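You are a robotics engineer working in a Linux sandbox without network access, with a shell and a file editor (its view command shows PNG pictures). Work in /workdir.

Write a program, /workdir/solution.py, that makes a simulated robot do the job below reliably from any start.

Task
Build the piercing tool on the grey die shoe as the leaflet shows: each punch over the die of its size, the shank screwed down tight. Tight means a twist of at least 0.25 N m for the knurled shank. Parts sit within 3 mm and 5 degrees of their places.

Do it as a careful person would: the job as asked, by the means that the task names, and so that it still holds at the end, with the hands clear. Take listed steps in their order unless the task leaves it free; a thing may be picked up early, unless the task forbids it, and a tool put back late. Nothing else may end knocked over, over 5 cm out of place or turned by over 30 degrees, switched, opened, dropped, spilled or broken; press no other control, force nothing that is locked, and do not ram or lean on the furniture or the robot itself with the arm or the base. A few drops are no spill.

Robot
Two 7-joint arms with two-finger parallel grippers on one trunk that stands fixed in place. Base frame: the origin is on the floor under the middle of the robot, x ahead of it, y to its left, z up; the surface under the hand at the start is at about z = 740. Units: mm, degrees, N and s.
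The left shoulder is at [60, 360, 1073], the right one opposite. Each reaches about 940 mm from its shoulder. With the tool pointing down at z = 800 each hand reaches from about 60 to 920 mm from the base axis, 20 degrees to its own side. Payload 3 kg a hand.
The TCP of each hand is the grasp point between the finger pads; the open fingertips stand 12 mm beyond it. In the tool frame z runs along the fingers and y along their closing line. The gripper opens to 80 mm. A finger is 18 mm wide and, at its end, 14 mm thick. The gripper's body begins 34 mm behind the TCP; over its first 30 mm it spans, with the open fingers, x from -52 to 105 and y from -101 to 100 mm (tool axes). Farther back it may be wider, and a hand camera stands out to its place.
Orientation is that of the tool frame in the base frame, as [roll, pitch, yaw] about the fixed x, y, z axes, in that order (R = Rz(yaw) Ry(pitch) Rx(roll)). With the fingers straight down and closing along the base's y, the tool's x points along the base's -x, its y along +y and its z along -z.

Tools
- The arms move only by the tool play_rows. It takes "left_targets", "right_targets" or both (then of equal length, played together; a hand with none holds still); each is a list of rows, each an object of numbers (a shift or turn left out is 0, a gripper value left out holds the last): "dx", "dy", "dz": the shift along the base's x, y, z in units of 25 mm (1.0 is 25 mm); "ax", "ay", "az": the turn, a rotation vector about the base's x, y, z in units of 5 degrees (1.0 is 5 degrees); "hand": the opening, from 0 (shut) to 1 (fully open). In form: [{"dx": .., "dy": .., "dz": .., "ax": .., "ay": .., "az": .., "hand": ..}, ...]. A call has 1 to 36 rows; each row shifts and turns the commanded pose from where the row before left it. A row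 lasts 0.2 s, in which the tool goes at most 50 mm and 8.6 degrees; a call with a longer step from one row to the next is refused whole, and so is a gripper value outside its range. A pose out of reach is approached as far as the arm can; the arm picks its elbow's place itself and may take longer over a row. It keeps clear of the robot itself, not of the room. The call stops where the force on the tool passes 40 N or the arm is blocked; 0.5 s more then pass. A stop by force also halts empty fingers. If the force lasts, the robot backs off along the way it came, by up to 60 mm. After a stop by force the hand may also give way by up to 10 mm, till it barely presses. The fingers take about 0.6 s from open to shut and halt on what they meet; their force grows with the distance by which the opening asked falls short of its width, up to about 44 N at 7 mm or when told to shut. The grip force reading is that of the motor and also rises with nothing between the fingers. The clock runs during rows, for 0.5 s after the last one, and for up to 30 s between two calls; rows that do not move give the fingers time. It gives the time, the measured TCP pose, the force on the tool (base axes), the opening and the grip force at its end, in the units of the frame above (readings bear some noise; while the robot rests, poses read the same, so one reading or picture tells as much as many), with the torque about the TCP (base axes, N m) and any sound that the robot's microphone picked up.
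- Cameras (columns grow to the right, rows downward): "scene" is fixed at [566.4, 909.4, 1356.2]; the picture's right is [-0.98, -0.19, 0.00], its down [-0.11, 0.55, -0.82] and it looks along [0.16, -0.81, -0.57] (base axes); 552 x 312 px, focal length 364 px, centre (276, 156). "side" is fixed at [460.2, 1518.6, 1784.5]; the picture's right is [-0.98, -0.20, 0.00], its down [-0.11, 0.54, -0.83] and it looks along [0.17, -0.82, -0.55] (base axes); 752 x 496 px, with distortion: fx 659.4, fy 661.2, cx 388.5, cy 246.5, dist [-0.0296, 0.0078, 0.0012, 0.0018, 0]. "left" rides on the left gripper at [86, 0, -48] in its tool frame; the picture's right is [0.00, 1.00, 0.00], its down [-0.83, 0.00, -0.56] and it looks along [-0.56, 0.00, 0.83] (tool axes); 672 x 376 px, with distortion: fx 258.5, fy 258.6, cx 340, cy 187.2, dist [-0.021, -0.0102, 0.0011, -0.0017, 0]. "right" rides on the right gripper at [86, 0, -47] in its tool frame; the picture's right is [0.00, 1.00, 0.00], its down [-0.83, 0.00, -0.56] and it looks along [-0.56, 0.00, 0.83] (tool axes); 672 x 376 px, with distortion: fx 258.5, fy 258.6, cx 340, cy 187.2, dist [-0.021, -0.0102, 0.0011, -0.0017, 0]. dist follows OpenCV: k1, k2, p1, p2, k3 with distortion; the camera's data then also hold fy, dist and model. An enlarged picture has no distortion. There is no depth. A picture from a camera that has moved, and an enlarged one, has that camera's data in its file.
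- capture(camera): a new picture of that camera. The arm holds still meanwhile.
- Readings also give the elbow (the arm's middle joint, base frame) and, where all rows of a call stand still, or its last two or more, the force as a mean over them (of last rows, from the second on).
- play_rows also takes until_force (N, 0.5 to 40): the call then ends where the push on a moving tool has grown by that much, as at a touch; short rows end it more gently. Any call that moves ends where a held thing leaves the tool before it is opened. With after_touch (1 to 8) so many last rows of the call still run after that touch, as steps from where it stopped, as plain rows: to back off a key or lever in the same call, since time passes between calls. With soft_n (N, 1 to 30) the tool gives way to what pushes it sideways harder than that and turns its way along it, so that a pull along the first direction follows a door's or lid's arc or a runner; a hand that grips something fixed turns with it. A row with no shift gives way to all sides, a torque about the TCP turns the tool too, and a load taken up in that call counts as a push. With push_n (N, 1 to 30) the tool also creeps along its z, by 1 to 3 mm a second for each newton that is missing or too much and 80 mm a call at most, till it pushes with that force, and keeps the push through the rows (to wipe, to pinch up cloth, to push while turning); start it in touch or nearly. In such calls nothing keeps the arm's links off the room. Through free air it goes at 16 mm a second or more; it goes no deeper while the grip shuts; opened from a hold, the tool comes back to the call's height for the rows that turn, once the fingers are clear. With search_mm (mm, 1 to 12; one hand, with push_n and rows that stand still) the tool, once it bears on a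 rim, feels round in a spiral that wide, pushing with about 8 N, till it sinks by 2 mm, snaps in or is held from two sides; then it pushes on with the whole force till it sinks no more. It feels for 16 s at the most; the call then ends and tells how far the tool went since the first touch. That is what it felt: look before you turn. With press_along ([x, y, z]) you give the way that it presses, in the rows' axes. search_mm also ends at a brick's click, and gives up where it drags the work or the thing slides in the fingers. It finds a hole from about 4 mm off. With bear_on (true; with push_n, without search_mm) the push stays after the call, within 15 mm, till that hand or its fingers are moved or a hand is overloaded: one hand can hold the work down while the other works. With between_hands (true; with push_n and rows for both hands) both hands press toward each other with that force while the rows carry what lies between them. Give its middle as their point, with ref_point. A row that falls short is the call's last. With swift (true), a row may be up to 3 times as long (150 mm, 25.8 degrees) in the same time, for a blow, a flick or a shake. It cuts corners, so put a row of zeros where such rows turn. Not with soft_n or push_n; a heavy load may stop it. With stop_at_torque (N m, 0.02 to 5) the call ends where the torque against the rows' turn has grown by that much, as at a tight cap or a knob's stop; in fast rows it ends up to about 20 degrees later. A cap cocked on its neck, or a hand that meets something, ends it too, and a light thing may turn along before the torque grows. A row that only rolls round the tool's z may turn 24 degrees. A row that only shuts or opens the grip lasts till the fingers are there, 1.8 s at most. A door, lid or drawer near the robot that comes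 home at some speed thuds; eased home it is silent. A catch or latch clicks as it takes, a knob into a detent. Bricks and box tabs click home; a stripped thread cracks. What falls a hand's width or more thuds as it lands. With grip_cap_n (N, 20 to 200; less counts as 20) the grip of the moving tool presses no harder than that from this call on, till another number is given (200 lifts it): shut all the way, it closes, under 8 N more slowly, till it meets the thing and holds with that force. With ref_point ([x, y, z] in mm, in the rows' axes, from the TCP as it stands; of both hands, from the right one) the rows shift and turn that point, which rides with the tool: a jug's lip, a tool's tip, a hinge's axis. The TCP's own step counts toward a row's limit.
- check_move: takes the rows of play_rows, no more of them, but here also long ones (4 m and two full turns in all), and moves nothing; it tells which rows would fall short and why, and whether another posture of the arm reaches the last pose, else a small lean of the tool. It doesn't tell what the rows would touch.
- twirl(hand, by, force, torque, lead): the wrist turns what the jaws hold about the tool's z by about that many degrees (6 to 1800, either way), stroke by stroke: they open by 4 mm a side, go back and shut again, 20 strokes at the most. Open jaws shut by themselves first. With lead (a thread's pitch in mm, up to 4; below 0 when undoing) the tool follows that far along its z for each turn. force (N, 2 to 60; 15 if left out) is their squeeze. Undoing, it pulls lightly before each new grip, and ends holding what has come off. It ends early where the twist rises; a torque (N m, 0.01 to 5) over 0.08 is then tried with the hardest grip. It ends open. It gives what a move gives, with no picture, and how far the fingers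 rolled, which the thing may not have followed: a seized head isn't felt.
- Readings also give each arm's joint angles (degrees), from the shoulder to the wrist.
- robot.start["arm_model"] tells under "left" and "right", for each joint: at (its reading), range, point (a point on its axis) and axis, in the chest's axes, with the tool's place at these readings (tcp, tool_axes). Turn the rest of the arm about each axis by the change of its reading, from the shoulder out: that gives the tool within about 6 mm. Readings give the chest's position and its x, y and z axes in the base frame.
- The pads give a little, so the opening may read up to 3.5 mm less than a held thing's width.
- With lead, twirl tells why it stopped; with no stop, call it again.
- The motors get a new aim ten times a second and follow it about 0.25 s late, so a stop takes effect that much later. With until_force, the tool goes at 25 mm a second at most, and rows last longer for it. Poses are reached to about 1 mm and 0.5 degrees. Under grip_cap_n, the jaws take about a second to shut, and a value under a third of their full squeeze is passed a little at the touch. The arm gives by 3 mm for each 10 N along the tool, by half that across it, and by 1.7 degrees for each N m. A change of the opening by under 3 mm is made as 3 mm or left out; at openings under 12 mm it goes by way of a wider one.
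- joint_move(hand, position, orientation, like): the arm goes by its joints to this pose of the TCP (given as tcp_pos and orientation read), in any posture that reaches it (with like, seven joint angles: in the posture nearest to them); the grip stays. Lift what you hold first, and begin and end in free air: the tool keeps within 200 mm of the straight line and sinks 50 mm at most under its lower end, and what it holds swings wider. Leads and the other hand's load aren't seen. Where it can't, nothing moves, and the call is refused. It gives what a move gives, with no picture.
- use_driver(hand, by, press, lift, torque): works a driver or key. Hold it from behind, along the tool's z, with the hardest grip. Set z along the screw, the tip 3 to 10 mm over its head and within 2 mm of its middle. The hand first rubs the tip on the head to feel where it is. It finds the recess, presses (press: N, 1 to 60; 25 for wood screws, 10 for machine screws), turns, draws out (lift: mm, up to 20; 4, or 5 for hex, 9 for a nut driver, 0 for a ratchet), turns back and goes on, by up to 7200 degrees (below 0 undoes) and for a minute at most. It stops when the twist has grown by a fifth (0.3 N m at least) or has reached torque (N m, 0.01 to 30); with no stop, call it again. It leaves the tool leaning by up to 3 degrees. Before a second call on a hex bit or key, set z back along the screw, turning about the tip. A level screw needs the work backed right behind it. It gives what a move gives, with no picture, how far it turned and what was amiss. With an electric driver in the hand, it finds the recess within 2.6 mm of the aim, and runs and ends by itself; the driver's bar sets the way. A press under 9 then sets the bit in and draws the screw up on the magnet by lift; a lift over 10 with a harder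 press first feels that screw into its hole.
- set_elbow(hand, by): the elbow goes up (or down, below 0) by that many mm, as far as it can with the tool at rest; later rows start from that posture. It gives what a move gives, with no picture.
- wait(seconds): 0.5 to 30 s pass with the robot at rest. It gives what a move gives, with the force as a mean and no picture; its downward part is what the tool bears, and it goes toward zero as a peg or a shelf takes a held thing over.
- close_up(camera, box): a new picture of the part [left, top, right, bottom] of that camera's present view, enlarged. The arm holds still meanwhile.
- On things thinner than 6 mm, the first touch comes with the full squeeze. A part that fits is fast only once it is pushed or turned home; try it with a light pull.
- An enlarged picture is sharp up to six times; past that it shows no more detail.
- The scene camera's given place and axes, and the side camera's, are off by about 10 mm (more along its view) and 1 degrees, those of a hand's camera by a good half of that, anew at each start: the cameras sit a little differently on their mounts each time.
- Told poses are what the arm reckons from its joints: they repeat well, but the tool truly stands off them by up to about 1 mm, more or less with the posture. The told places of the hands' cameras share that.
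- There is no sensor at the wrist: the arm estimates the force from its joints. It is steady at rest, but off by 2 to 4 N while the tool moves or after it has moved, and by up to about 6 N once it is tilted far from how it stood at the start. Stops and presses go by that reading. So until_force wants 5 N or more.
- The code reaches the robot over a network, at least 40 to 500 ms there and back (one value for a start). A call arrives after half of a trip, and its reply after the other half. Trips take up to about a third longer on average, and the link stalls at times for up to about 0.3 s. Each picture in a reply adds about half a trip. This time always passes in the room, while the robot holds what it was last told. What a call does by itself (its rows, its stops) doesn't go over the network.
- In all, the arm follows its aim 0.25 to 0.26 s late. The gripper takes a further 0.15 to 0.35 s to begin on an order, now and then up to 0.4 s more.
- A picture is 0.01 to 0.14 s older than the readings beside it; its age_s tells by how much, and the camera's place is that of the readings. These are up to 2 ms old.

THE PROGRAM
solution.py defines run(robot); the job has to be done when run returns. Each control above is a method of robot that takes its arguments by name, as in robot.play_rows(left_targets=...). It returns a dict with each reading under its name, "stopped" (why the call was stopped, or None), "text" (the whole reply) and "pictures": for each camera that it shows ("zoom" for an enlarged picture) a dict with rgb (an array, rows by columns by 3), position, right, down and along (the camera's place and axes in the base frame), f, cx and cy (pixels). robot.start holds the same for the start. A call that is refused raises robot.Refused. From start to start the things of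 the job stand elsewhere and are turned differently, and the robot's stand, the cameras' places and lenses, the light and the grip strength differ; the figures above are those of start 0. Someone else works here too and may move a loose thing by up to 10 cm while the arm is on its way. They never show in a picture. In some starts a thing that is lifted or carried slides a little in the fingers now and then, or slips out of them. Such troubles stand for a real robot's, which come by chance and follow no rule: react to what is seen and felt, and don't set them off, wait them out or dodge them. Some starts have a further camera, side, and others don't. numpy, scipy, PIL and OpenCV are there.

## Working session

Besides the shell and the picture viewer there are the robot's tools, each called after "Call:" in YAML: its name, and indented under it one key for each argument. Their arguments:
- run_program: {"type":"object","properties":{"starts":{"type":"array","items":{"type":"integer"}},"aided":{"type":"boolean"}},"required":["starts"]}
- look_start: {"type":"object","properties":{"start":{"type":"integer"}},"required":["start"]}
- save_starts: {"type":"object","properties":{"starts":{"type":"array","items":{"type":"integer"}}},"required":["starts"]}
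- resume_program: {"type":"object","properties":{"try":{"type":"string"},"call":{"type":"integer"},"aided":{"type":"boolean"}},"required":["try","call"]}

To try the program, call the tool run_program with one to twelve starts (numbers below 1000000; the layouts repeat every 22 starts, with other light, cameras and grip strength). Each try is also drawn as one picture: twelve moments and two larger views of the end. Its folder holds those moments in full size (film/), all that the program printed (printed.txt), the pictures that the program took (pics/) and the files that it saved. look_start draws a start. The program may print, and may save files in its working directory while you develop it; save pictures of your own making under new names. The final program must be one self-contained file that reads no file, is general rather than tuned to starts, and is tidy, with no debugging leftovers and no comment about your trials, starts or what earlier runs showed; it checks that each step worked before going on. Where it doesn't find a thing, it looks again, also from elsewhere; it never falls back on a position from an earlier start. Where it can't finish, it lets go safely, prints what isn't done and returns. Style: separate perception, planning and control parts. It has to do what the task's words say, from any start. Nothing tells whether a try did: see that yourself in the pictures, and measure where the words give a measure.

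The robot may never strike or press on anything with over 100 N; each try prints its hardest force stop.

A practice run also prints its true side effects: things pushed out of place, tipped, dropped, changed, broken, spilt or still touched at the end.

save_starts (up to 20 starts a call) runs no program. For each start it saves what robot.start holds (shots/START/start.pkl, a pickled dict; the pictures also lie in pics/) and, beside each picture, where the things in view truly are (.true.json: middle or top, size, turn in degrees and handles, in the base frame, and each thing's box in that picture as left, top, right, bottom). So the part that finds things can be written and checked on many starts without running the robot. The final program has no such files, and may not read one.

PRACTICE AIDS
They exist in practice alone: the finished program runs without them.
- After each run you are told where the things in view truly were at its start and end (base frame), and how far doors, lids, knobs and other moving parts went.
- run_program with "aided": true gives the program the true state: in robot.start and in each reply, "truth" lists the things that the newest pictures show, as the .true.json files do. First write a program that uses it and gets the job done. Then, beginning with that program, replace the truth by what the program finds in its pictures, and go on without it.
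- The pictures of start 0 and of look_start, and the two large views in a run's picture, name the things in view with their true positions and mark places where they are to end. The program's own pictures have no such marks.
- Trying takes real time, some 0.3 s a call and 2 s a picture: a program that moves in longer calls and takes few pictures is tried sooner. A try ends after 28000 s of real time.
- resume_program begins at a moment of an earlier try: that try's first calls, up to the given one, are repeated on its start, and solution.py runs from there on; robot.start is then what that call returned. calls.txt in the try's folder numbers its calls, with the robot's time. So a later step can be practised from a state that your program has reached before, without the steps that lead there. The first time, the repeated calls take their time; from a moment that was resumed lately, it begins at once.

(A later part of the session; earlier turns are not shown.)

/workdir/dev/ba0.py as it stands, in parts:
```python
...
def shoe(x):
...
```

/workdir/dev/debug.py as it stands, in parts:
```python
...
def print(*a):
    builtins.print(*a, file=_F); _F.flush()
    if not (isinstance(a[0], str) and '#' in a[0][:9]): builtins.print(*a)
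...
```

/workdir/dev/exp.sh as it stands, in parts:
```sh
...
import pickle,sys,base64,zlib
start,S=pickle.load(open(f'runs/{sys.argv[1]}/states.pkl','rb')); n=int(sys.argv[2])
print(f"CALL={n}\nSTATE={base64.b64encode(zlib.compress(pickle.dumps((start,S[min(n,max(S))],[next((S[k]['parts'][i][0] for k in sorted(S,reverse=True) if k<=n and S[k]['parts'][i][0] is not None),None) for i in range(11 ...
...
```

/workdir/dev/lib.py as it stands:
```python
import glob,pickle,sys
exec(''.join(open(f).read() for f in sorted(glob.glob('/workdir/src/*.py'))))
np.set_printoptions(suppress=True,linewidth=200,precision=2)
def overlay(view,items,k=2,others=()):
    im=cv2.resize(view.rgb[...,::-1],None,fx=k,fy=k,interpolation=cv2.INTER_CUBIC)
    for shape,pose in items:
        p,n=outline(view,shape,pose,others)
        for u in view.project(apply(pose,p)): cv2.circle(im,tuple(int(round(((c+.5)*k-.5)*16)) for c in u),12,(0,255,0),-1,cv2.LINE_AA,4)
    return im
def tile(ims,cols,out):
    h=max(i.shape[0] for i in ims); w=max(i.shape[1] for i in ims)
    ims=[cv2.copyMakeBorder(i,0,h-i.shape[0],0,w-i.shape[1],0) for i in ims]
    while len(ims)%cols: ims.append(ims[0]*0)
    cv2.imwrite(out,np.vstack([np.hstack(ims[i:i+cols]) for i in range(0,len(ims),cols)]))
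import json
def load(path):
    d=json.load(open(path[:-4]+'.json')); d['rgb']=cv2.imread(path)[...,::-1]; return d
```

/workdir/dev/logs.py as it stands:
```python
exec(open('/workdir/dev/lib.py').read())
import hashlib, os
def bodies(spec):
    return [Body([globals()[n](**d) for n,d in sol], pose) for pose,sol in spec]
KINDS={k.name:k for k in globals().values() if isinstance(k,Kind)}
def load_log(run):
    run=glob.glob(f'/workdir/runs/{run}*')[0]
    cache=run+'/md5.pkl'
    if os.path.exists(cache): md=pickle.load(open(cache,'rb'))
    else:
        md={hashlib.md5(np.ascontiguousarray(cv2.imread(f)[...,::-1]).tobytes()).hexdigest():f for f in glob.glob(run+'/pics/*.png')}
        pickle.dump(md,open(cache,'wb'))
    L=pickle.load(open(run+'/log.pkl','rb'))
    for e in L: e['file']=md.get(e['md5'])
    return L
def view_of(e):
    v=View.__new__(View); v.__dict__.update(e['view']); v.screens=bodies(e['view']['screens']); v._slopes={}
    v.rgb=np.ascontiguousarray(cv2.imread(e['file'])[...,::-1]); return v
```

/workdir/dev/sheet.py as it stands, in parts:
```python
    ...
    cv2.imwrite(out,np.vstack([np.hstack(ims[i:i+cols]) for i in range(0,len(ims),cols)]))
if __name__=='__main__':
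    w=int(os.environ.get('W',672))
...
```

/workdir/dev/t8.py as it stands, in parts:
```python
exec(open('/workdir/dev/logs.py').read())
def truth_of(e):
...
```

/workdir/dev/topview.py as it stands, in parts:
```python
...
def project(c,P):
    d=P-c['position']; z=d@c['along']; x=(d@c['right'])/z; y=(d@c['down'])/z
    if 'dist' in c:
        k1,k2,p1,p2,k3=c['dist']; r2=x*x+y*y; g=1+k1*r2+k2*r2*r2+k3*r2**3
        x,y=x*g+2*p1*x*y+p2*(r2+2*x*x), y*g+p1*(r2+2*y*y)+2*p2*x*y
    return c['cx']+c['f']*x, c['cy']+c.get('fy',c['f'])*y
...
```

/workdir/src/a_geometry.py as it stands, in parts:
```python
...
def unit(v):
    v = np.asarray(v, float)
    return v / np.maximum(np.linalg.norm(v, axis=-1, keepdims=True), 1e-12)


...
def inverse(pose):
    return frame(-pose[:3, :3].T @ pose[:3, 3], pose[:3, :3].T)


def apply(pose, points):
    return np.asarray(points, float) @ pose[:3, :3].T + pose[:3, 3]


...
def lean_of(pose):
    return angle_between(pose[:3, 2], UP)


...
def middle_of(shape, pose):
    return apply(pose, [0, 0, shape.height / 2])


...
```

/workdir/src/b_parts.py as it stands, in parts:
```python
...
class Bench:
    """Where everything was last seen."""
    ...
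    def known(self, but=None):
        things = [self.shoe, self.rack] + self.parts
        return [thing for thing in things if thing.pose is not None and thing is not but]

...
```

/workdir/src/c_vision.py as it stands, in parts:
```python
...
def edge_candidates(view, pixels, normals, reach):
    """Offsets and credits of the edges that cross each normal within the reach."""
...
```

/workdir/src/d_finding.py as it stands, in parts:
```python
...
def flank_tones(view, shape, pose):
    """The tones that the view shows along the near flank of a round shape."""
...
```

```bash
cd /workdir && for s in 0 1 2 3 4 5 6 7; do echo "== $s"; grep "PRACTICE\|RECOVER\|follow apart\|STOPOVER\|PLAN.*lean [1-9][0-9]\|left the tool" runs/033_start$s/log.txt | grep -v "  ! " | cut -c1-190 | head -24; done
```

```text
== 0
PRACTICE DROP fit the small die button row 3
 235.9 #141   follow apart 53 0.63 [713.35 113.34 747.44] b123 l0  hue[-0.02  0.02 -0.4 ]
 235.9 #141 RECOVER small die button 0.00 [713.35 113.34 747.58] b129 l0 err[-0.65  0.34 -0.42] tilt0
PRACTICE DROP fit the guide pillar row 8
 374.2 #208   follow apart 41 0.29 [766.66 -19.72 745.53] b-168 l85  hue[-0.17  0.3   0.18]
 405.4 #221   follow apart 47 0.51 [775.15 -16.47 747.3 ] b-165 l90  hue[-0.17  0.31  0.09]
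 405.4 #221 RECOVER guide pillar 0.00 [775.15 -16.47 747.58] b-165 l90 err[ 0.15  0.53 -0.42] tilt90
 405.4 #221 PLAN guide pillar right cost 21 twist -168 tilt 44 at [744.18 -24.53 755.96] w16 lean 90 
Trying again to fit the top plate: the left arm was stopped: stopped in row 4 (left hand): the held thing left the tool; the commanded pose is now the measured one.
 597.8 #327   follow apart 46 0.62 [735.83 266.58 747.79] b56 l0 
 597.8 #327 RECOVER top plate 0.00 [735.83 266.58 747.28] b56 l0 err[-0.17 -0.42 -0.72] tilt0
== 1
PRACTICE DROP fit the die spring row 0
 509.6 #278   follow apart 54 0.64 [859.44 276.09 755.9 ] b-148 l1  hue[-0.25  0.71 -0.52]
 513.7 #280   follow apart 54 0.70 [859.27 276.22 755.71] b-156 l1  hue[-0.22  0.72 -0.52]
 513.7 #280 RECOVER die spring 0.00 [859.27 276.22 755.9 ] b-160 l0 err[ 0.27  0.22 -0.1 ] tilt0
PRACTICE DROP fit the shank row 0
 769.8 #410   follow apart 48 0.62 [ 698.67 -179.16  772.51] b-71 l0  hue[-0.15  0.33  0.16]
 769.8 #410 RECOVER shank 0.00 [ 698.67 -179.16  771.9 ] b-90 l0 err[-0.33  0.84 -0.1 ] tilt0
Trying again to fit the shank: the left arm was stopped: stopped in row 5 (left hand): the held thing left the tool; the commanded pose is now the measured one.
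 802.8 #424   follow apart 43 0.55 [ 699.03 -179.53  772.31] b149 l0  hue[-0.03  0.11 -0.38]
 802.8 #424 RECOVER shank 0.00 [ 699.03 -179.53  771.9 ] b163 l0 err[ 0.03  0.47 -0.1 ] tilt0
== 2
PRACTICE DROP fit the small die button row 3
 254.5 #145   follow apart 51 0.47 [701.06 -30.74 747.09] b-49 l13  hue[-0.21  0.34  0.24]
 257.5 #147   follow apart 50 0.51 [702.49 -32.15 747.04] b-166 l1  hue[ 0.01 -0.05 -0.3 ]
 257.5 #147 RECOVER small die button 0.00 [702.49 -32.15 747.67] b9 l0 err[ 0.49 -0.15 -0.33] tilt0
PRACTICE DROP fit the guide pillar row 0
 408.1 #221   follow apart 49 0.45 [953.09 224.2  770.43] b-161 l55  hue[-0.03  0.04 -0.19]
 411.4 #223   follow apart 43 0.16 [972.81  74.34 753.47] b169 l80  hue[-0.15  0.26  0.19]
 415.6 #225   follow apart 44 0.25 [766.28 341.59 766.79] b-148 l59  hue[-0.01  0.07 -0.03]
 415.6 #225 RECOVER guide pillar 0.00 [953.09 224.2  770.43] b-161 l55 err[163.09  44.2  -21.57] tilt0
 415.6 #225 PLAN guide pillar left cost 26 twist -151 tilt 44 at [928.36 215.55 788.79] w16 lean 55 
 438.7 #235   follow apart 53 0.38 [960.93 124.24 742.17] b-106 l90  hue[ 0.09  0.29 -0.84]
 464.1 #246   follow apart 48 0.00 [976.13  97.81 767.62] b166 l60  hue[-0.12  0.25 -0.24]
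 467.1 #248   follow apart 46 0.25 [962.03 179.47 755.7 ] b93 l77  hue[-0.13  0.26 -0.81]
 472.2 #250   follow apart 55 0.33 [760.57 421.4  758.24] b-90 l90  hue[ 0.77  0.24 -0.69]
 493.6 #260   follow apart 57 0.42 [947.96 171.19 744.05] b74 l90  hue[-0.16  0.28 -0.42]
 493.6 #260 RECOVER guide pillar 0.00 [947.96 171.19 747.67] b74 l90 err[157.96  -8.81 -44.33] tilt0
== 3
Trying again to fit the small die button: the left arm was stopped: stopped in row 5 (left hand): the held thing left the tool; the commanded pose is now the measured one.
 260.6 #141   follow apart 46 0.57 [720.85  53.61 747.86] b-1 l1  hue[-0.04  0.09 -0.29]
 264.2 #143   follow apart 51 0.39 [782.8   61.74 769.33] b90 l89  hue[-0.23  0.37  0.17]
 267.9 #145   follow apart 46 0.55 [721.19  53.53 747.65] b93 l0  hue[-0.01 -0.   -0.11]
 267.9 #145 RECOVER small die button 0.00 [720.85  53.61 748.  ] b2 l0 err[-0.15 -0.39  0.  ] tilt0
PRACTICE DROP fit the guide pillar row 8
 424.2 #214   follow apart 48 0.48 [ 731.81 -135.18  748.81] b177 l90  hue[-0.19  0.33  0.19]
 424.2 #214 RECOVER guide pillar 0.00 [ 731.81 -135.18  748.  ] b177 l90 err[-0.19 -0.18  0.  ] tilt90
 424.2 #214 PLAN guide pillar right cost 99 twist -160 tilt 0 at [ 763.78 -136.59  753.5 ] w16 lean 90 STOPOVER [ 756.18 -414.43  748.  ] lean 90
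 472.8 #232 PLAN guide pillar right cost 22 twist -165 tilt 44 at [ 681.9  -390.61  756.39] w16 lean 90 
 507.1 #244   follow apart 60 0.45 [772.49  13.42 771.35] b-119 l59  hue[-0.02  0.01  0.23]
 507.1 #245   follow apart 19 0.00 [986.81 194.72 759.09] b-112 l79  hue[-0.02 -0.03  0.25]
 507.1 #245 RECOVER guide pillar 0.00 [772.49  13.42 771.35] b-119 l59 err[ -17.51 -166.58  -20.65] tilt0
 507.1 #245 PLAN guide pillar right cost 13 twist -34 tilt -12 at [758.99 -10.6  787.62] w16 lean 59 
 545.8 #269   follow apart 0 0.00 [ 711.77 -400.81  747.81] b163 l90  hue[-0.19  0.34  0.08]
 577.3 #278   follow apart 48 0.39 [819.29 438.17 784.87] b-100 l5  hue[-0.53  0.81  0.16]
 588.0 #290   follow apart 0 0.00 [946.95 164.39 769.35] b-147 l58  hue[-0.15  0.25  0.63]
 610.0 #292   follow apart 43 0.48 [ 713.57 -403.14  744.84] b164 l92  hue[-0.17  0.32  0.22]
 610.0 #292 RECOVER guide pillar 0.00 [ 713.57 -403.14  744.84] b164 l92 err[ 2.57 -3.14 -3.16] tilt90
 610.0 #292 PLAN guide pillar right cost 23 twist -167 tilt 44 at [ 682.86 -394.19  756.39] w16 lean 92 
 736.0 #335 PLAN guide pillar right cost 23 twist -165 tilt 44 at [ 678.56 -389.55  756.39] w16 lean 92 
Trying again to fit the die spring: the left arm was stopped: stopped in row 4 (left hand): the held thing left the tool; the commanded pose is now the measured one.
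 903.2 #420   follow apart 51 0.59 [852.46 351.38 754.24] b108 l90  hue[-0.54  0.86 -0.52]
 903.2 #420 RECOVER die spring 0.00 [852.46 351.38 754.2 ] b108 l90 err[-0.54  0.38 -0.8 ] tilt90
== 4
PRACTICE DROP fit the guide pillar row 1
 364.2 #186   follow apart 0 0.00 [ 891.09 -130.68  768.94] b134 l58  hue[-0.25  0.41  0.17]
 399.7 #199   follow apart 55 0.36 [790.71 -73.   764.61] b-90 l90  hue[ 0.    0.02 -0.06]
 405.7 #201   follow apart 49 0.32 [836.36 417.99 790.57] b-150 l57  hue[-0.02  0.07 -0.17]
 411.1 #203   follow apart 40 0.38 [748.38 341.98 759.74] b-89 l90  hue[ 0.84  0.22 -0.84]
 431.6 #212   follow apart 60 0.42 [814.8  -54.59 810.82] b-35 l21  hue[-0.06  0.15 -0.14]
 431.6 #212 RECOVER guide pillar 0.00 [814.8  -54.59 810.82] b-35 l21 err[-5.2   5.41 20.82] tilt0
 431.6 #212 PLAN guide pillar left cost 23 twist -186 tilt 28 at [824.42 -61.3  840.6 ] w16 lean 21 
 505.0 #247   follow apart 42 0.36 [754.21 244.92 777.59] b-114 l54  hue[0.   0.03 0.05]
 505.0 #248   follow apart 16 0.23 [842.11 387.11 768.65] b-139 l58  hue[-0.01  0.01  0.17]
 540.2 #261   follow apart 51 0.33 [748.01 322.08 759.21] b91 l90  hue[ 0.78  0.23 -0.73]
 573.8 #274   follow apart 45 0.30 [747.92 247.71 771.2 ] b-126 l58  hue[-0.    0.02 -0.04]
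 578.3 #276   follow apart 53 0.28 [792.95 -68.9  763.99] b-90 l91  hue[-0.01  0.    0.12]
 581.5 #278   follow apart 56 0.32 [788.64 -76.51 743.8 ] b90 l90  hue[-0.02  0.03 -0.05]
 609.0 #288   follow apart 61 0.58 [814.95 -19.4  748.28] b6 l90  hue[-0.17  0.3   0.39]
 609.0 #288 RECOVER guide pillar 0.00 [814.95 -19.4  748.18] b6 l90 err[1.95 0.6  0.18] tilt90
 650.2 #311 PLAN guide pillar right cost 58 twist -161 tilt 35 at [783.12 -22.7  756.68] w16 lean 90 
 858.0 #427 RECOVER stripper plate None
 903.9 #472 RECOVER stripper plate None
 950.3 #517 RECOVER stripper plate None
 997.1 #562 RECOVER stripper plate None
1043.5 #607 RECOVER stripper plate None
1089.3 #652 RECOVER stripper plate None
1135.3 #697 RECOVER stripper plate None
== 5
PRACTICE DROP fit the large die button row 1
 193.2 #115   follow apart 51 0.70 [627.87  -1.87 746.53] b15 l0  hue[ 0.   -0.01 -0.49]
 193.2 #115 RECOVER large die button 0.00 [627.87  -1.87 747.86] b-174 l0 err[-0.13  0.13 -0.14] tilt180
PRACTICE DROP fit the large punch row 0
 620.6 #334   follow apart 56 0.31 [822.98 118.51 831.18] b89 l87  hue[-0.05  0.09 -0.85]
 623.9 #336   follow apart 43 0.23 [971.36 -14.09 750.77] b-14 l97  hue[-0.16  0.27  0.27]
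 627.2 #338   follow apart 56 0.33 [822.77  86.78 829.98] b-90 l90  hue[-0.05  0.12 -0.69]
 683.0 #357   follow apart 61 0.00 [940.01  12.58 765.4 ] b-11 l123  hue[-0.15  0.25  0.08]
 687.4 #359   follow apart 72 0.41 [806.71  89.52 780.24] b-91 l90  hue[-0.02 -0.36 -0.66]
 691.4 #361   follow apart 63 0.45 [806.62  89.57 780.45] b-90 l90  hue[ 0.54  0.08 -0.93]
 691.4 #361 RECOVER large punch 0.00 [806.62  89.57 780.45] b-90 l90 err[ 56.62 242.57  33.45] tilt87
== 6
PRACTICE DROP fit the guide pillar row 3
 352.2 #204   follow apart 62 0.39 [937.9  147.17 753.41] b86 l90  hue[-0.02  0.29 -0.77]
 352.2 #205   follow apart 47 0.27 [973.93  14.51 760.73] b171 l73  hue[-0.15  0.25  0.35]
 352.2 #206   follow apart 47 0.00 [ 877.21 -199.77  766.57] b133 l57  hue[-0.01  0.03  0.07]
 378.8 #218   follow apart 43 0.26 [981.33  57.55 762.71] b-176 l61  hue[-0.15  0.26 -0.13]
 383.8 #220   follow apart 51 0.24 [526.53 374.52 768.16] b-100 l60  hue[-0.15  0.29 -0.23]
 387.5 #222   follow apart 55 0.35 [753.73 294.95 757.33] b-90 l90  hue[ 0.75  0.24 -0.66]
 393.6 #233   follow apart 0 0.00 [970.3   13.77 768.78] b166 l62  hue[-0.19  0.3  -0.4 ]
 393.6 #234   follow apart 0 0.00 [ 889.26 -215.13  763.17] b134 l53  hue[-0.2   0.34 -0.  ]
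 414.2 #236   follow apart 50 0.35 [937.62 160.3  754.41] b87 l89  hue[-0.15  0.28 -0.51]
 440.6 #248   follow apart 56 0.46 [936.19 122.72 753.46] b86 l90  hue[ 0.13  0.29 -0.96]
 440.6 #249   follow apart 36 0.00 [ 890.94 -247.73  772.69] b123 l65  hue[-0.01  0.    0.02]
 444.6 #251   follow apart 48 0.33 [962.08 307.49 760.14] b-113 l100  hue[ 0.03  0.26 -0.79]
 444.6 #251 RECOVER guide pillar 0.00 [936.19 122.72 753.46] b86 l90 err[146.19 -57.28 -38.54] tilt0
== 7
PRACTICE DROP fit the die spring row 8
 425.2 #254   follow apart 57 0.53 [973.25 352.76 754.86] b77 l90  hue[-0.43  0.78 -0.74]
 425.2 #255   follow apart 55 0.51 [997.57  42.11 749.76] b72 l92  hue[-0.18  0.32 -0.45]
 425.2 #255 RECOVER die spring 0.00 [973.25 352.76 754.21] b77 l90 err[-0.75  0.76  0.21] tilt90
```

```bash
cd /workdir && ls runs/033_start5/pics | sed -n '1,6p;200,206p'; sed -n 318,330p runs/033_start5/calls.txt | cut -c1-160; grep -A14 "PRACTICE DROP fit the large punch" runs/033_start5/log.txt | cut -c1-230; grep -A22 "PRACTICE DROP fit the guide" runs/033_start2/log.txt | grep -v "lead guide" | cut -c1-230; du -sh runs
```

```text
000_left.json
000_left.png
000_right.json
000_right.png
000_scene.json
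000_scene.png
275_zoom.png
277_zoom.json
277_zoom.png
281_zoom.json
281_zoom.png
285_zoom.json
285_zoom.png
318 571.1 s capture
319 571.8 s close_up
320 575.0 s close_up
321 578.1 s close_up
322 581.4 s close_up
323 584.6 s close_up
324 587.8 s close_up
325 591.0 s close_up
326 594.2 s close_up
327 597.4 s close_up
328 600.7 s close_up
329 604.0 s close_up
330 607.6 s close_up
PRACTICE DROP fit the large punch row 0
 559.3 #314   travel r [791.2 114.3 906.3] h-150 t27.8 r-0.3 F[-0.1 -1.7 -0.1] w0.0 [  20   65   25   54  -33   39 -163]
Trying again to fit the large punch: the large punch slipped out of the fingers.
 566.6 #315   travel r [ 680.2 -519.   999.2] h-14 t-0.0 r0.2 F[0.6 0.4 0.3] w0.0 [  3  21 -20 103   8  58  -5]
 570.6 #316   travel l [681.5 115.4 999.9] h0 t0.0 r-0.0 F[ 0.2 -1.7 -1. ] w79.9 [16 24  6 96 -3 60 23]
 570.6 #319   lead ['0.46 [941.82 145.03 762.81] b9 l123 hue[-0.17  0.27  0.19]', '0.42 [950.52 150.96 761.74] b-167 l60 hue[ 0.42  0.25 -0.78]']
 570.6 #319   lead large punch 0.46 n168 [914.57 140.93 780.95] d[0. 0. 0.] y-173.7 l123.4 err[191.82 298.03  15.81] tilt87
 570.6 #320   lead ['0.50 [924.36  -1.76 763.83] b-15 l117 hue[-0.16  0.27  0.54]', '0.49 [947.9   -7.13 763.81] b-16 l120 hue[-0.17  0.27  0.53]']
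 570.6 #320   lead large punch 0.50 n169 [896.12   5.97 779.05] d[0. 0. 0.] y165.9 l117.5 err[174.36 151.24  16.83] tilt87
 570.6 #321   lead ['0.42 [ 740.62 -134.72  761.91] b-104 l119 hue[ 0.07 -0.83 -0.49]', '0.42 [ 744.25 -131.16  761.89] b180 l55 hue[ 0.06 -0.87 -0.45]']
 570.6 #321   lead large punch 0.42 n170 [ 747.65 -106.63  777.74] d[0. 0. 0.] y77.9 l118.7 err[-9.38 18.28 14.91] tilt87
 570.6 #322   lead ['0.40 [945.29 344.43 763.72] b40 l121 hue[-0.19  0.3  -0.33]', '0.36 [947.04 333.27 762.09] b-130 l62 hue[-0.01 -0.12 -0.34]']
 570.6 #322   lead large punch 0.40 n168 [923.84 326.16 780.9 ] d[0. 0. 0.] y-136.1 l121.4 err[195.29 497.43  16.72] tilt87
 570.6 #323   lead ['0.33 [766.54 165.48 795.84] b65 l120 hue[-0.03 -0.3  -0.44]', '0.32 [766.7  167.03 794.95] b62 l122 hue[-0.05 -0.26 -0.44]']
 570.6 #323   lead large punch 0.33 n175 [754.67 139.49 812.36] d[0. 0. 0.] y-110.8 l120.0 err[ 16.54 318.48  48.84] tilt87
PRACTICE DROP fit the guide pillar row 0
 374.4 #207   travel r [790.2  81.1 857.2] h-150 t22.0 r0.1 F[-0.9 -0.1 -1.2] w0.0 [  19   66   21   55  -28   40 -167]
Trying again to fit the guide pillar: the guide pillar slipped out of the fingers.
 381.9 #208   travel r [ 679.6 -519.6 1001.9] h-14 t0.3 r-0.3 F[ 0.6  0.  -1.4] w0.0 [  5  21 -22 102   9  59  -6]
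 385.4 #209   travel l [ 680.6   80.7 1000.1] h0 t-0.0 r-0.0 F[-1.1  0.5 -0.1] w80.0 [18 27  8 92 -4 62 27]
 385.4 #212   lead ['0.50 [973.37  70.53 766.93] b175 l63 hue[-0.2   0.31 -0.41]', '0.48 [968.97  70.9  768.9 ] b175 l62 hue[-0.2   0.32 -0.4 ]']
 385.4 #213   lead ['0.73 [991.64 201.7  770.24] b-163 l58 hue[ 0.05  0.   -0.31]', '0.70 [990.49 198.35 771.08] b-166 l58 hue[ 0.08  0.   -0.32]']
 385.4 #214   lead ['0.46 [763.83 338.69 770.11] b-148 l58 hue[ 0.9  -0.02 -1.47]', '0.43 [764.55 339.21 769.53] b-148 l58 hue[ 0.9  -0.02 -1.47]']
 385.4 #215   lead ['0.18 [866.96 365.   749.31] b80 l92 hue[-0.47  0.83 -0.22]', '0.17 [844.55 371.4  786.76] b-132 l6 hue[-0.6   0.89 -0.14]']
 385.4 #216   lead ['0.35 [ 893.95 -172.66  762.86] b139 l55 hue[-0.26  0.46  0.02]', '0.26 [ 881.49 -163.87  747.65] b141 l88 hue[-0.07  0.15 -0.07]']
 385.4 #217   lead ['0.22 [786.1  117.17 799.79] b-167 l60 hue[-0.22  0.38 -0.2 ]', '0.22 [786.66 111.19 799.95] b-177 l60 hue[-0.21  0.37 -0.17]']
 385.4 #218   lead ['0.32 [773.65  65.11 780.99] b177 l76 hue[-0.23  0.4  -0.22]', '0.26 [781.68  86.86 796.31] b140 l61 hue[-0.23  0.39 -0.23]']
 385.4 #219   lead ['0.29 [ 819.45 -110.38  789.77] b-57 l1 hue[-0.1   0.2  -0.02]', '0.22 [ 828.   -117.82  794.76] b-52 l1 hue[-0.09  0.18 -0.05]']
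 408.1 #220   travel l [942.1 210.7 849.6] h170 t37.8 r-0.1 F[-3.5 -1.4 -2.8] w80.0 [  -4   77   27   45  -41   26 -164]
 408.1 #221   follow apart 49 0.45 [953.09 224.2  770.43] b-161 l55  hue[-0.03  0.04 -0.19]
617M	runs
```

```bash
cd /workdir && cat > dev/t10.py <<'E'
exec(open('/workdir/dev/logs.py').read())
def bench_at(run, n):
    start,S=pickle.load(open(glob.glob(f'/workdir/runs/{run}*')[0]+'/states.pkl','rb')); st=S[min(n,max(S))]; b=Bench()
    for t,(pose,fitted),(former,trace) in zip(b.parts,st['parts'],st['lost']): t.pose,t.fitted,t.former,t.trace=pose,fitted,former,trace
    b.shoe.pose,b.rack.pose,b.holder=st['shoe'],st['rack'],st['holder']; b.eyes=st['eyes']
    return b
def true_of(e,b):
    kind=KINDS[e['kind']]
    ts=[t for t in e['truth'] if all(k in t['name'] for k in kind.name.split()[-3:])]
    ts=[t for t in ts if not any(np.linalg.norm(middle_of(k.kind.shape,k.pose)-t['centre'])<5 for k in b.known() if k.kind is kind)]
    return ts[0] if ts else None
def sectors(view,shape,pose):
    edges=shape.edges(apply(inverse(pose),view.eye)); P=apply(pose,edges[:,:3])
    px=view.project(P); step=view.project(apply(pose,edges[:,:3]+.1*edges[:,3:]))-px; nrm=unit(step[:,::-1]*[1,-1])
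    off,cr=edge_candidates(view,px,nrm,2.5); c=(cr*np.exp(-.5*(off/1.2)**2)).max(1)
    eye=apply(inverse(pose),view.eye); flank=np.abs(edges[:,5])>.1
    g=np.where(flank,np.cross(eye,edges[:,:3])[:,2]>0,2+(edges[:,2]>shape.height/2))
    return np.array([c[g==i].mean() if (g==i).any() else np.nan for i in range(4)])
if __name__=='__main__':
  for run in sys.argv[1:]:
    for e in load_log(run):
        if e['tag'] not in('lead','follow') or not KINDS[e['kind']].shape.round: continue
        kind=KINDS[e['kind']]; b=bench_at(run,e['n']-1); t=true_of(e,b); v=view_of(e); mid=middle_of(kind.shape,e['pose'])
        d=np.linalg.norm(mid-t['centre']) if t else 999
        if d<30 or e['score']>.42:
            tn=flank_tones(v,kind.shape,e['pose']); like=np.exp(-.5*(((tn-kind.tint.mean)/kind.tint.tolerance)[:,:2]**4).sum(1)).mean()
            print(run[-2:],e['n'],e['tag'][0],kind.name[-8:],f"d{d:.0f} l{lean_of(e['pose']):.0f}/{t and t['tilt']} {e['score']:.2f}",sectors(v,kind.shape,e['pose']),f'{like:.2f}')
E
python3 dev/t10.py 033_start{0,1,2,3,4,5,6,7} > /tmp/o.txt; wc -l /tmp/o.txt; grep -E " d([0-9]|[12][0-9]) " /tmp/o.txt; echo; grep -vE " d([0-9]|[12][0-9]) " /tmp/o.txt | awk 'NR%3==0'
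```

```text
124 /tmp/o.txt
t0 135 l e button d3 l5/0 0.53 [0.14 0.15 0.21 0.74] 0.15
t0 139 l e button d4 l5/0 0.52 [0.12 0.11 0.15 0.75] 0.15
t0 141 f e button d1 l0/0 0.63 [0.8  0.85 0.62 0.81] 0.14
t0 203 l e pillar d2 l89/90 0.49 [0.91 0.46 0.17 0.38] 0.90
t0 208 f e pillar d9 l85/90 0.29 [0.29 0.4  0.04 0.02] 0.74
t0 212 l e pillar d4 l95/90 0.49 [0.87 0.51 0.17 0.4 ] 0.91
t0 221 f e pillar d1 l90/90 0.51 [0.79 0.58 0.31 0.34] 0.96
t1 271 l e spring d0 l2/0 0.79 [0.87 0.87 0.86 0.86] 0.98
t1 276 l e spring d0 l2/0 0.79 [0.88 0.88 0.82 0.87] 0.98
t1 278 f e spring d0 l1/0 0.64 [0.66 0.74 0.77 0.75] 0.79
t1 280 f e spring d0 l1/0 0.70 [0.56 0.75 0.62 0.78] 0.77
t1 408 l shank d0 l1/0 0.65 [0.9  0.9  0.69 0.62] 0.70
t1 410 f shank d1 l0/0 0.62 [ nan  nan 0.45 0.91] 0.89
t1 421 l shank d16 l77/0 0.25 [0.41 0.53 0.13 0.45] 0.54
t1 422 l shank d1 l0/0 0.60 [0.89 0.88 0.64 0.62] 0.62
t1 424 f shank d1 l0/0 0.55 [0.78 0.66 0.53 0.68] 0.33
t2 139 l e button d5 l1/0 0.51 [0.2  0.15 0.07 0.77] 0.12
t2 143 l e button d5 l1/0 0.55 [0.25 0.17 0.07 0.79] 0.12
t2 145 f e button d2 l13/0 0.47 [0.77 0.12 0.63 0.63] 1.00
t2 147 f e button d1 l1/0 0.51 [0.36 0.06 0.41 0.75] 0.30
t2 219 l e pillar d1 l1/0 0.29 [0.24 0.34 0.23 0.43] 0.55
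t3 133 l e button d5 l4/0 0.59 [0.49 0.23 0.3  0.79] 0.10
t3 139 l e button d6 l4/0 0.62 [0.74 0.19 0.29 0.8 ] 0.10
t3 141 f e button d0 l1/0 0.57 [0.03 0.52 0.18 0.68] 0.42
t3 145 f e button d1 l0/0 0.55 [0.01 0.43 0.32 0.69] 0.35
t3 208 l e pillar d2 l89/90 0.58 [0.93 0.67 0.36 0.41] 0.89
t3 214 f e pillar d1 l90/90 0.48 [0.63 0.35 0.21 0.14] 0.98
t3 238 l e pillar d8 l79/90 0.36 [0.46 0.62 0.65 0.13] 0.87
t3 242 l e pillar d20 l87/90 0.35 [0.49 0.68 0.35 0.26] 0.66
t3 266 l e pillar d1 l90/90 0.65 [0.78 0.94 0.45 0.37] 0.66
t3 269 f e pillar d1 l90/90 0.00 [0.85 0.94 0.43 0.44] 0.62
t3 292 f e pillar d5 l92/90 0.48 [0.43 0.54 0.24 0.11] 0.67
t3 416 l e spring d9 l92/90 0.61 [0.41 0.64 0.7  0.76] 0.85
t3 418 l e spring d10 l4/90 0.15 [0.72 0.02 0.09 0.11] 0.34
t3 420 f e spring d1 l90/90 0.59 [0.55 0.45 0.72 0.84] 0.80
t4 185 l e pillar d1 l1/0 0.39 [0.44 0.43 0.24 0.48] 0.48
t4 197 l e pillar d5 l3/0 0.41 [0.55 0.44 0.24 0.44] 0.47
t4 210 l e pillar d1 l1/0 0.44 [0.53 0.46 0.25 0.54] 0.45
t4 212 f e pillar d22 l21/0 0.42 [0.94 0.91 0.84 0.18] 0.47
t4 239 l e pillar d20 l60/90 0.33 [0.86 0.26 0.11 0.08] 0.81
t4 252 l e pillar d22 l63/90 0.37 [0.9  0.25 0.18 0.12] 0.54
t4 267 l e pillar d23 l57/90 0.37 [0.96 0.09 0.49 0.09] 0.84
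t4 283 l e pillar d10 l77/90 0.64 [0.87 0.88 0.71 0.14] 0.97
t4 288 f e pillar d2 l90/90 0.58 [0.63 0.83 0.28 0.34] 0.98
t5 108 l e button d1 l0/180 0.67 [0.74 0.92 0.39 0.78] 0.25
t5 113 l e button d23 l4/180 0.10 [0.73 0.01 0.06 0.08] 0.00
t5 115 f e button d1 l0/180 0.70 [0.71 0.53 0.67 0.85] 0.15
t5 321 l ge punch d25 l119/87 0.42 [0.93 0.42 0.17 0.31] 0.64
t6 202 l e pillar d22 l2/17 0.16 [0.07 0.29 0.27 0.13] 0.77
t6 216 l e pillar d26 l2/17 0.14 [0.12 0.09 0.51 0.11] 0.25
t6 232 l e pillar d21 l7/17 0.19 [0.15 0.27 0.27 0.21] 0.79
t6 246 l e pillar d18 l3/17 0.20 [0.16 0.35 0.3  0.12] 0.69
t7 247 l e spring d4 l90/90 0.62 [0.55 0.8  0.67 0.82] 0.97
t7 254 f e spring d1 l90/90 0.53 [0.19 0.37 0.77 0.68] 0.86

t1 275 l e spring d181 l90/0 0.43 [0.26 0.06 0.75 0.  ] 0.00
t1 401 l shank d293 l126/0 0.56 [0.   0.   0.82 0.44] 0.00
t1 404 l shank d292 l126/0 0.50 [0.   0.01 0.73 0.26] 0.01
t1 407 l shank d317 l44/0 0.50 [0.02 0.09 0.69 0.44] 0.08
t2 213 l e pillar d356 l58/0 0.73 [0.93 0.85 0.59 0.64] 0.23
t2 231 l e pillar d258 l56/0 0.66 [0.92 0.67 0.58 0.65] 0.54
t2 254 l e pillar d348 l59/0 0.67 [0.84 0.84 0.54 0.59] 0.36
t3 241 l e pillar d656 l79/90 0.58 [0.75 0.97 0.36 0.24] 0.99
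t3 283 l e pillar d612 l58/90 0.66 [0.93 0.97 0.36 0.19] 0.93
t4 182 l e pillar d102 l58/0 0.68 [0.75 0.94 0.77 0.22] 1.00
t4 240 l e pillar d280 l60/90 0.46 [0.95 0.31 0.34 0.3 ] 0.00
t4 284 l e pillar d69 l76/90 0.50 [0.92 0.53 0.29 0.12] 0.00
t5 107 l e button d322 l97/180 0.45 [0.   0.43 0.72 0.14] 0.98
t5 329 l ge punch d314 l81/87 0.43 [0.85 0.49 0.12 0.28] 0.00
t5 342 l ge punch d253 l123/87 0.70 [0.71 0.61 0.6  0.92] 0.00
t5 345 l ge punch d30 l123/87 0.47 [0.61 0.96 0.29 0.28] 0.53
t5 348 l ge punch d250 l86/87 0.52 [0.87 0.81 0.06 0.23] 0.00
t5 351 l ge punch d251 l86/87 0.53 [0.87 0.81 0.07 0.38] 0.00
t6 197 l e pillar d319 l57/17 0.74 [0.91 0.75 0.62 0.75] 0.48
t6 213 l e pillar d594 l55/17 0.61 [0.97 0.93 0.33 0.19] 0.02
t6 228 l e pillar d123 l53/17 0.48 [0.89 0.31 0.33 0.23] 1.00
t6 243 l e pillar d148 l65/17 0.63 [ nan  nan  nan 0.23] 0.93
t7 251 l e spring d300 l91/90 0.45 [0.11 0.03 0.83 0.01] 0.00
```

```bash
cd /workdir && cat > dev/v10.py <<'E'
import sys; args=sys.argv[1:]; __name__='x'
exec(open('/workdir/dev/t10.py').read())
ims=[]; logs={}
for a in args:
    run,n=a.split(':'); L=logs.setdefault(run,None) or load_log(run); logs[run]=L
    e=[e for e in L if e['n']==int(n)][-1]; v=view_of(e); v.screens=[]
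    im=overlay(v,[(KINDS[e['kind']].shape,e['pose'])],k=1); cv2.putText(im,a,(5,20),0,.6,(0,255,255),2); ims.append(im)
tile(ims,3,'/workdir/v/a.png')
E
python3 dev/v10.py 033_start4:239 033_start5:321 033_start5:345 033_start3:208 033_start6:216 033_start2:213 033_start2:219 033_start0:208 033_start4:212
```

```text
(no output)
```

View /workdir/v/a.png

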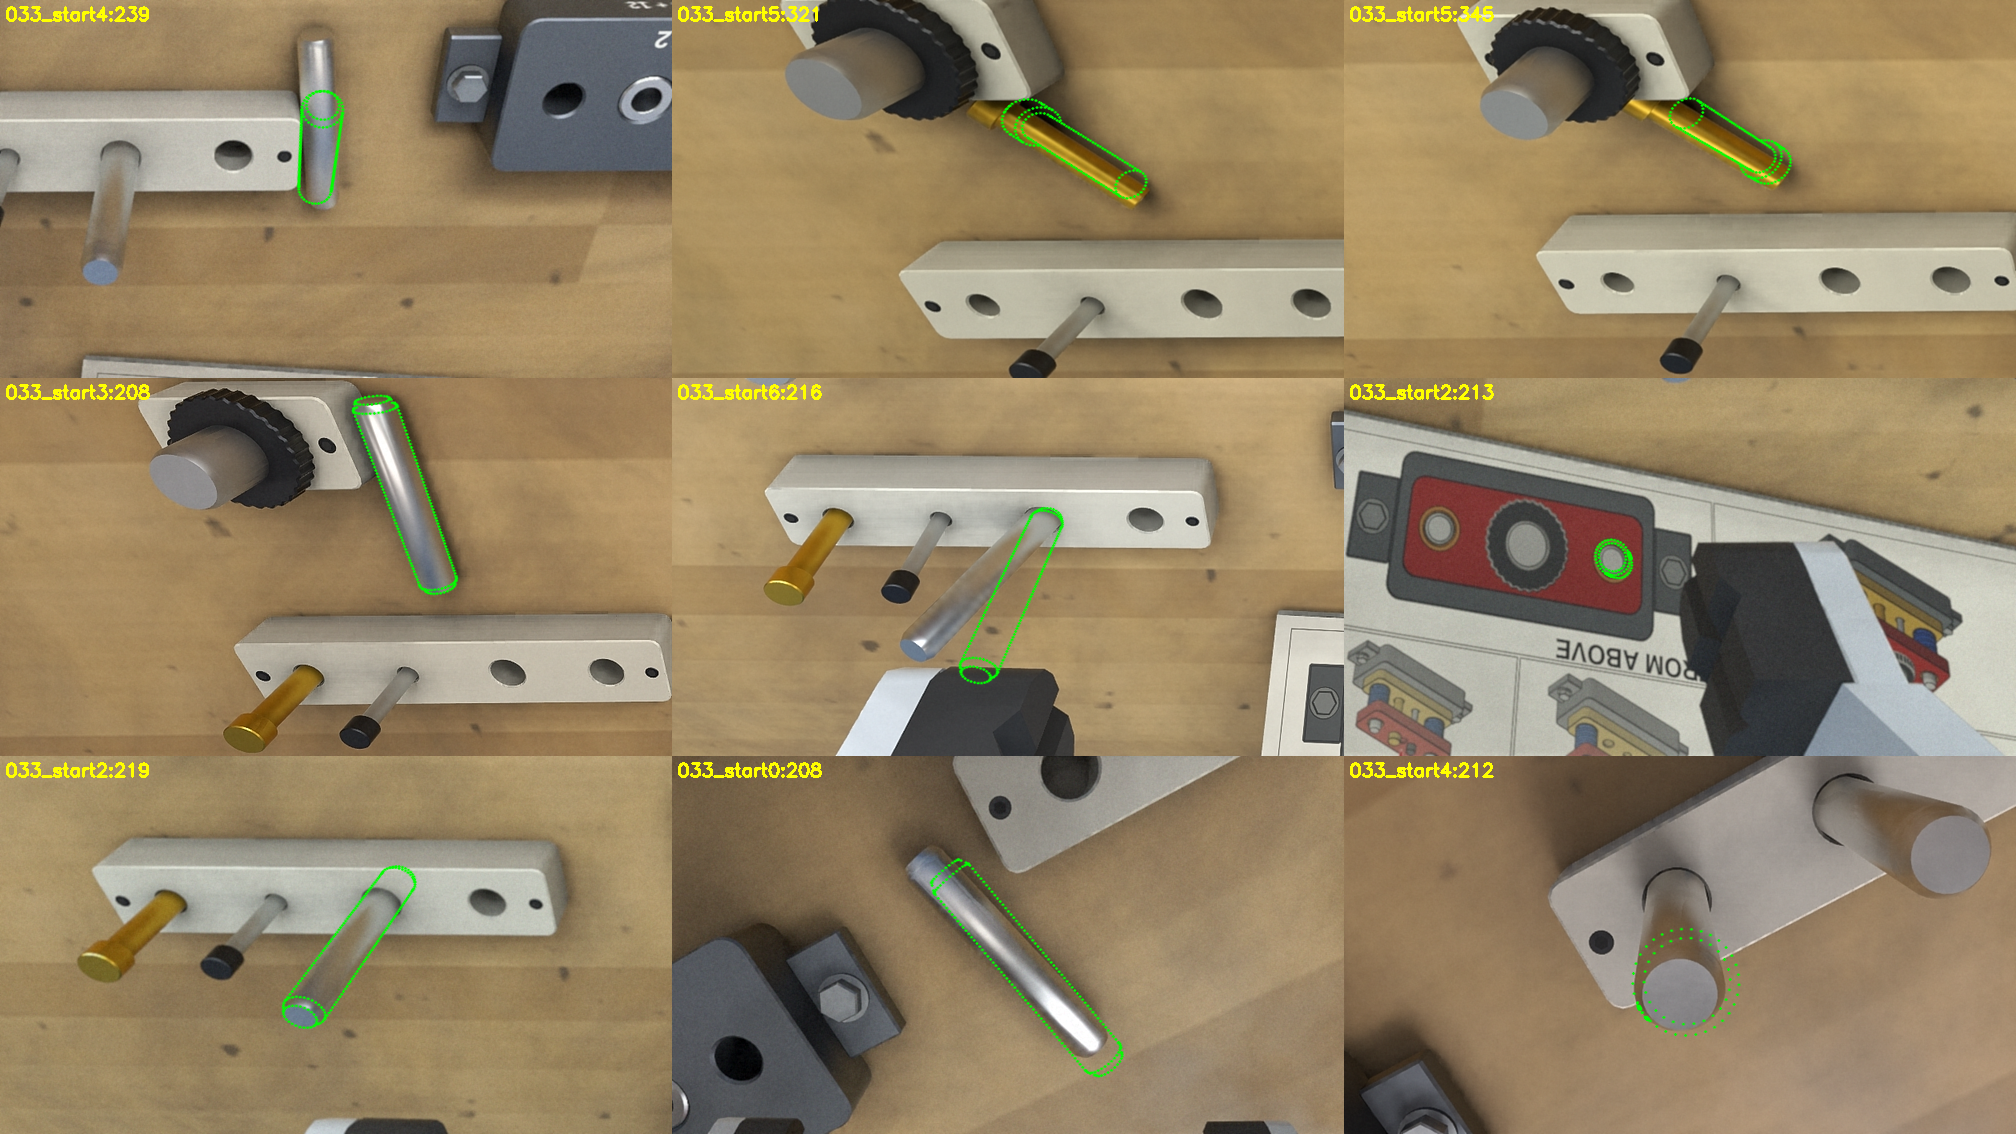

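```bash
cd /workdir && for f in runs/0{24,25,29,33}_*/log.txt; do grep -B3 -A1 "left the tool" $f | grep "took\|  ! \|travel" | cut -c1-130 | sed "s|^|${f:5:11} |"; done | head -50
```

```text
024_start1/  526.1 #291   took r [ 819.6 -210.3  834.2] h-169 t28.0 r-0.1 F[-0.5  1.1  0.2] w16.0 grip 38.6 held [-30.73  -0.12  56.45]
024_start1/  526.1 #292   ! ['stopped in row 3 (right hand): the held thing left the tool; the commanded pose is now the measured one']
024_start1/  533.9 #293   travel r [ 678.7 -520.6 1001.2] h-14 t0.1 r-0.0 F[-1.1  0.4  0.5] w0.0 [ -4  20 -12 103   5  58  -3]
024_start2/  645.3 #366   took l [ 699.6 -180.5  815.7] h140 t15.7 r0.1 F[-1.   0.4 -3.9] w24.5 grip 35.5 held [-12.31  -0.57  43.1 ]
024_start2/  645.3 #367   ! ['stopped in row 4 (left hand): the held thing left the tool; the commanded pose is now the measured one']
024_start2/  653.8 #368   travel l [ 638.8  281.8 1019. ] h0 t-0.2 r-0.2 F[-0.5  0.8 -0.2] w80.0 [  6   9   1 115   0  56   8]
025_start9/  721.2 #355   took l [ 700.1 -180.2  816. ] h140 t16.2 r0.3 F[-2.2  0.3 -3.2] w24.8 grip 29.2 held [-12.54  -0.13  41.87]
025_start9/  721.2 #356   ! ['stopped in row 4 (left hand): the held thing left the tool; the commanded pose is now the measured one']
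025_start9/  730.0 #357   travel l [ 639.1  281.5 1019.6] h-0 t0.0 r-0.0 F[-1.8 -0.7 -1.7] w79.9 [  7   9   0 115   0  56   8]
029_start14  182.5 #95   took l [744.8 -29.4 785.9] h-29 t0.0 r0.0 F[ 0.6 -1.1 -0.3] w21.1 grip 39.6 held [-0.55 -0.12 19.84]
029_start14  182.5 #96   ! ['stopped in row 5 (left hand): the held thing left the tool; the commanded pose is now the measured one']
029_start14  187.7 #97   travel l [ 639.   280.4 1019.8] h0 t0.1 r0.1 F[ 0.8 -0.5  0.5] w79.7 [  4   9   4 115  -1  56   9]
029_start15  274.3 #163   ! ['stopped in row 5 (left hand): the held thing left the tool; the commanded pose is now the measured one']
029_start15  283.3 #164   travel l [ 638.9  279.7 1021.4] h0 t0.1 r0.0 F[1.  0.3 1. ] w79.7 [  7   9   1 114   0  57   8]
029_start16  378.6 #239   ! ['stopped in row 5 (left hand): the held thing left the tool; the commanded pose is now the measured one']
029_start16  383.5 #240   travel l [ 638.7  280.1 1020.8] h-0 t-0.0 r0.0 F[-0.2 -0.5  0.4] w79.9 [  8   9   0 115   0  56   8]
029_start17  465.3 #225   took l [644.1 296.2 782.6] h-86 t0.2 r-0.2 F[ 0.4 -1.9 -8. ] w43.7 grip 29.7 held [-14.14   0.15  17.  ]
029_start17  465.3 #226   ! ['heard: thud', 'stopped in row 5 (left hand): the held thing left the tool; the commanded pose is now the measure
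029_start17  470.9 #227   travel l [ 640.4  280.2 1020.8] h-0 t0.1 r-0.1 F[ 1.3 -1.7 -1.8] w80.0 [  4   9   4 114  -1  57   8]
029_start17  557.7 #275   took l [815.3 449.9 794.2] h7 t-0.1 r0.1 F[ 1.3 -3.7 -0.6] w28.0 grip 30.1 held [ 0.27  0.09 28.73]
029_start17  557.7 #276   ! ['heard: thud', 'stopped in row 11 (left hand): the held thing left the tool; the commanded pose is now the measur
029_start17  563.4 #277   travel l [ 639.7  280.8 1019.4] h-0 t-0.0 r0.1 F[ 2.3 -1.4 -0.4] w80.0 [  9   9  -2 114   0  56   8]
029_start19  414.2 #220   took l [813.2 301.  794.2] h-34 t0.0 r-0.0 F[ 1.1  0.2 -2.4] w28.0 grip 43.0 held [-0.68 -0.52 27.89]
029_start19  414.2 #221   ! ['heard: thud', 'stopped in row 5 (left hand): the held thing left the tool; the commanded pose is now the measure
029_start19  418.7 #222   travel l [ 639.9  280.5 1020.2] h-0 t-0.1 r-0.3 F[ 0.1  0.2 -0.4] w80.0 [  8   9   0 115   0  56   7]
033_start0/  582.5 #317   took l [728.9 268.5 755.7] h-89 t-0.1 r-0.1 F[-3.4  0.1  3.6] w51.8 grip 43.9 held [-0.63 -0.17 16.03]
033_start0/  584.6 #319   ! ['stopped in row 4 (left hand): the held thing left the tool; the commanded pose is now the measured one']
033_start0/  589.1 #320   travel l [617.8 268.7 999.5] h0 t-0.2 r-0.2 F[ 0.1  1.2 -0.9] w80.0 [  3   7   6 120  -1  52  10]
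033_start1/  779.6 #415   took l [ 698.4 -178.9  790. ] h140 t16.1 r-0.0 F[-0.4 -0.4  0.6] w24.4 grip 38.8 held [-12.43  -0.24  42.7 ]
033_start1/  779.6 #416   ! ['stopped in row 5 (left hand): the held thing left the tool; the commanded pose is now the measured one']
033_start1/  789.6 #417   travel l [ 680.   521.9 1000.5] h15 t0.0 r0.1 F[ 0.  -1.2 -0.8] w0.0 [-12  20  -3 103   1  58  -1]
033_start3/  243.6 #128   took l [721.   54.3 760.6] h-15 t0.1 r0.1 F[ 0.2 -0.8  0.7] w16.7 grip 23.0 held [-0.49  0.12 20.69]
033_start3/  243.6 #129   ! ['stopped in row 5 (left hand): the held thing left the tool; the commanded pose is now the measured one']
033_start3/  248.6 #130   travel l [ 610.8   54.3 1000.4] h0 t-0.1 r0.2 F[ 0.7 -1.2 -0.1] w80.2 [ 20  18  10 105  -4  57  32]
033_start3/  883.7 #410   took l [865.  316.2 768.4] h177 t21.6 r0.3 F[ 1.2  0.8 -1.1] w28.1 grip 23.0 held [-10.16  -0.13  26.34]
033_start3/  886.1 #412   ! ['stopped in row 4 (left hand): the held thing left the tool; the commanded pose is now the measured one']
033_start3/  893.6 #413   travel l [ 699.5  315.7 1000.4] h-0 t-0.1 r-0.1 F[ 0.1 -0.9 -1. ] w80.2 [  4  20   0 103   0  58   4]
```

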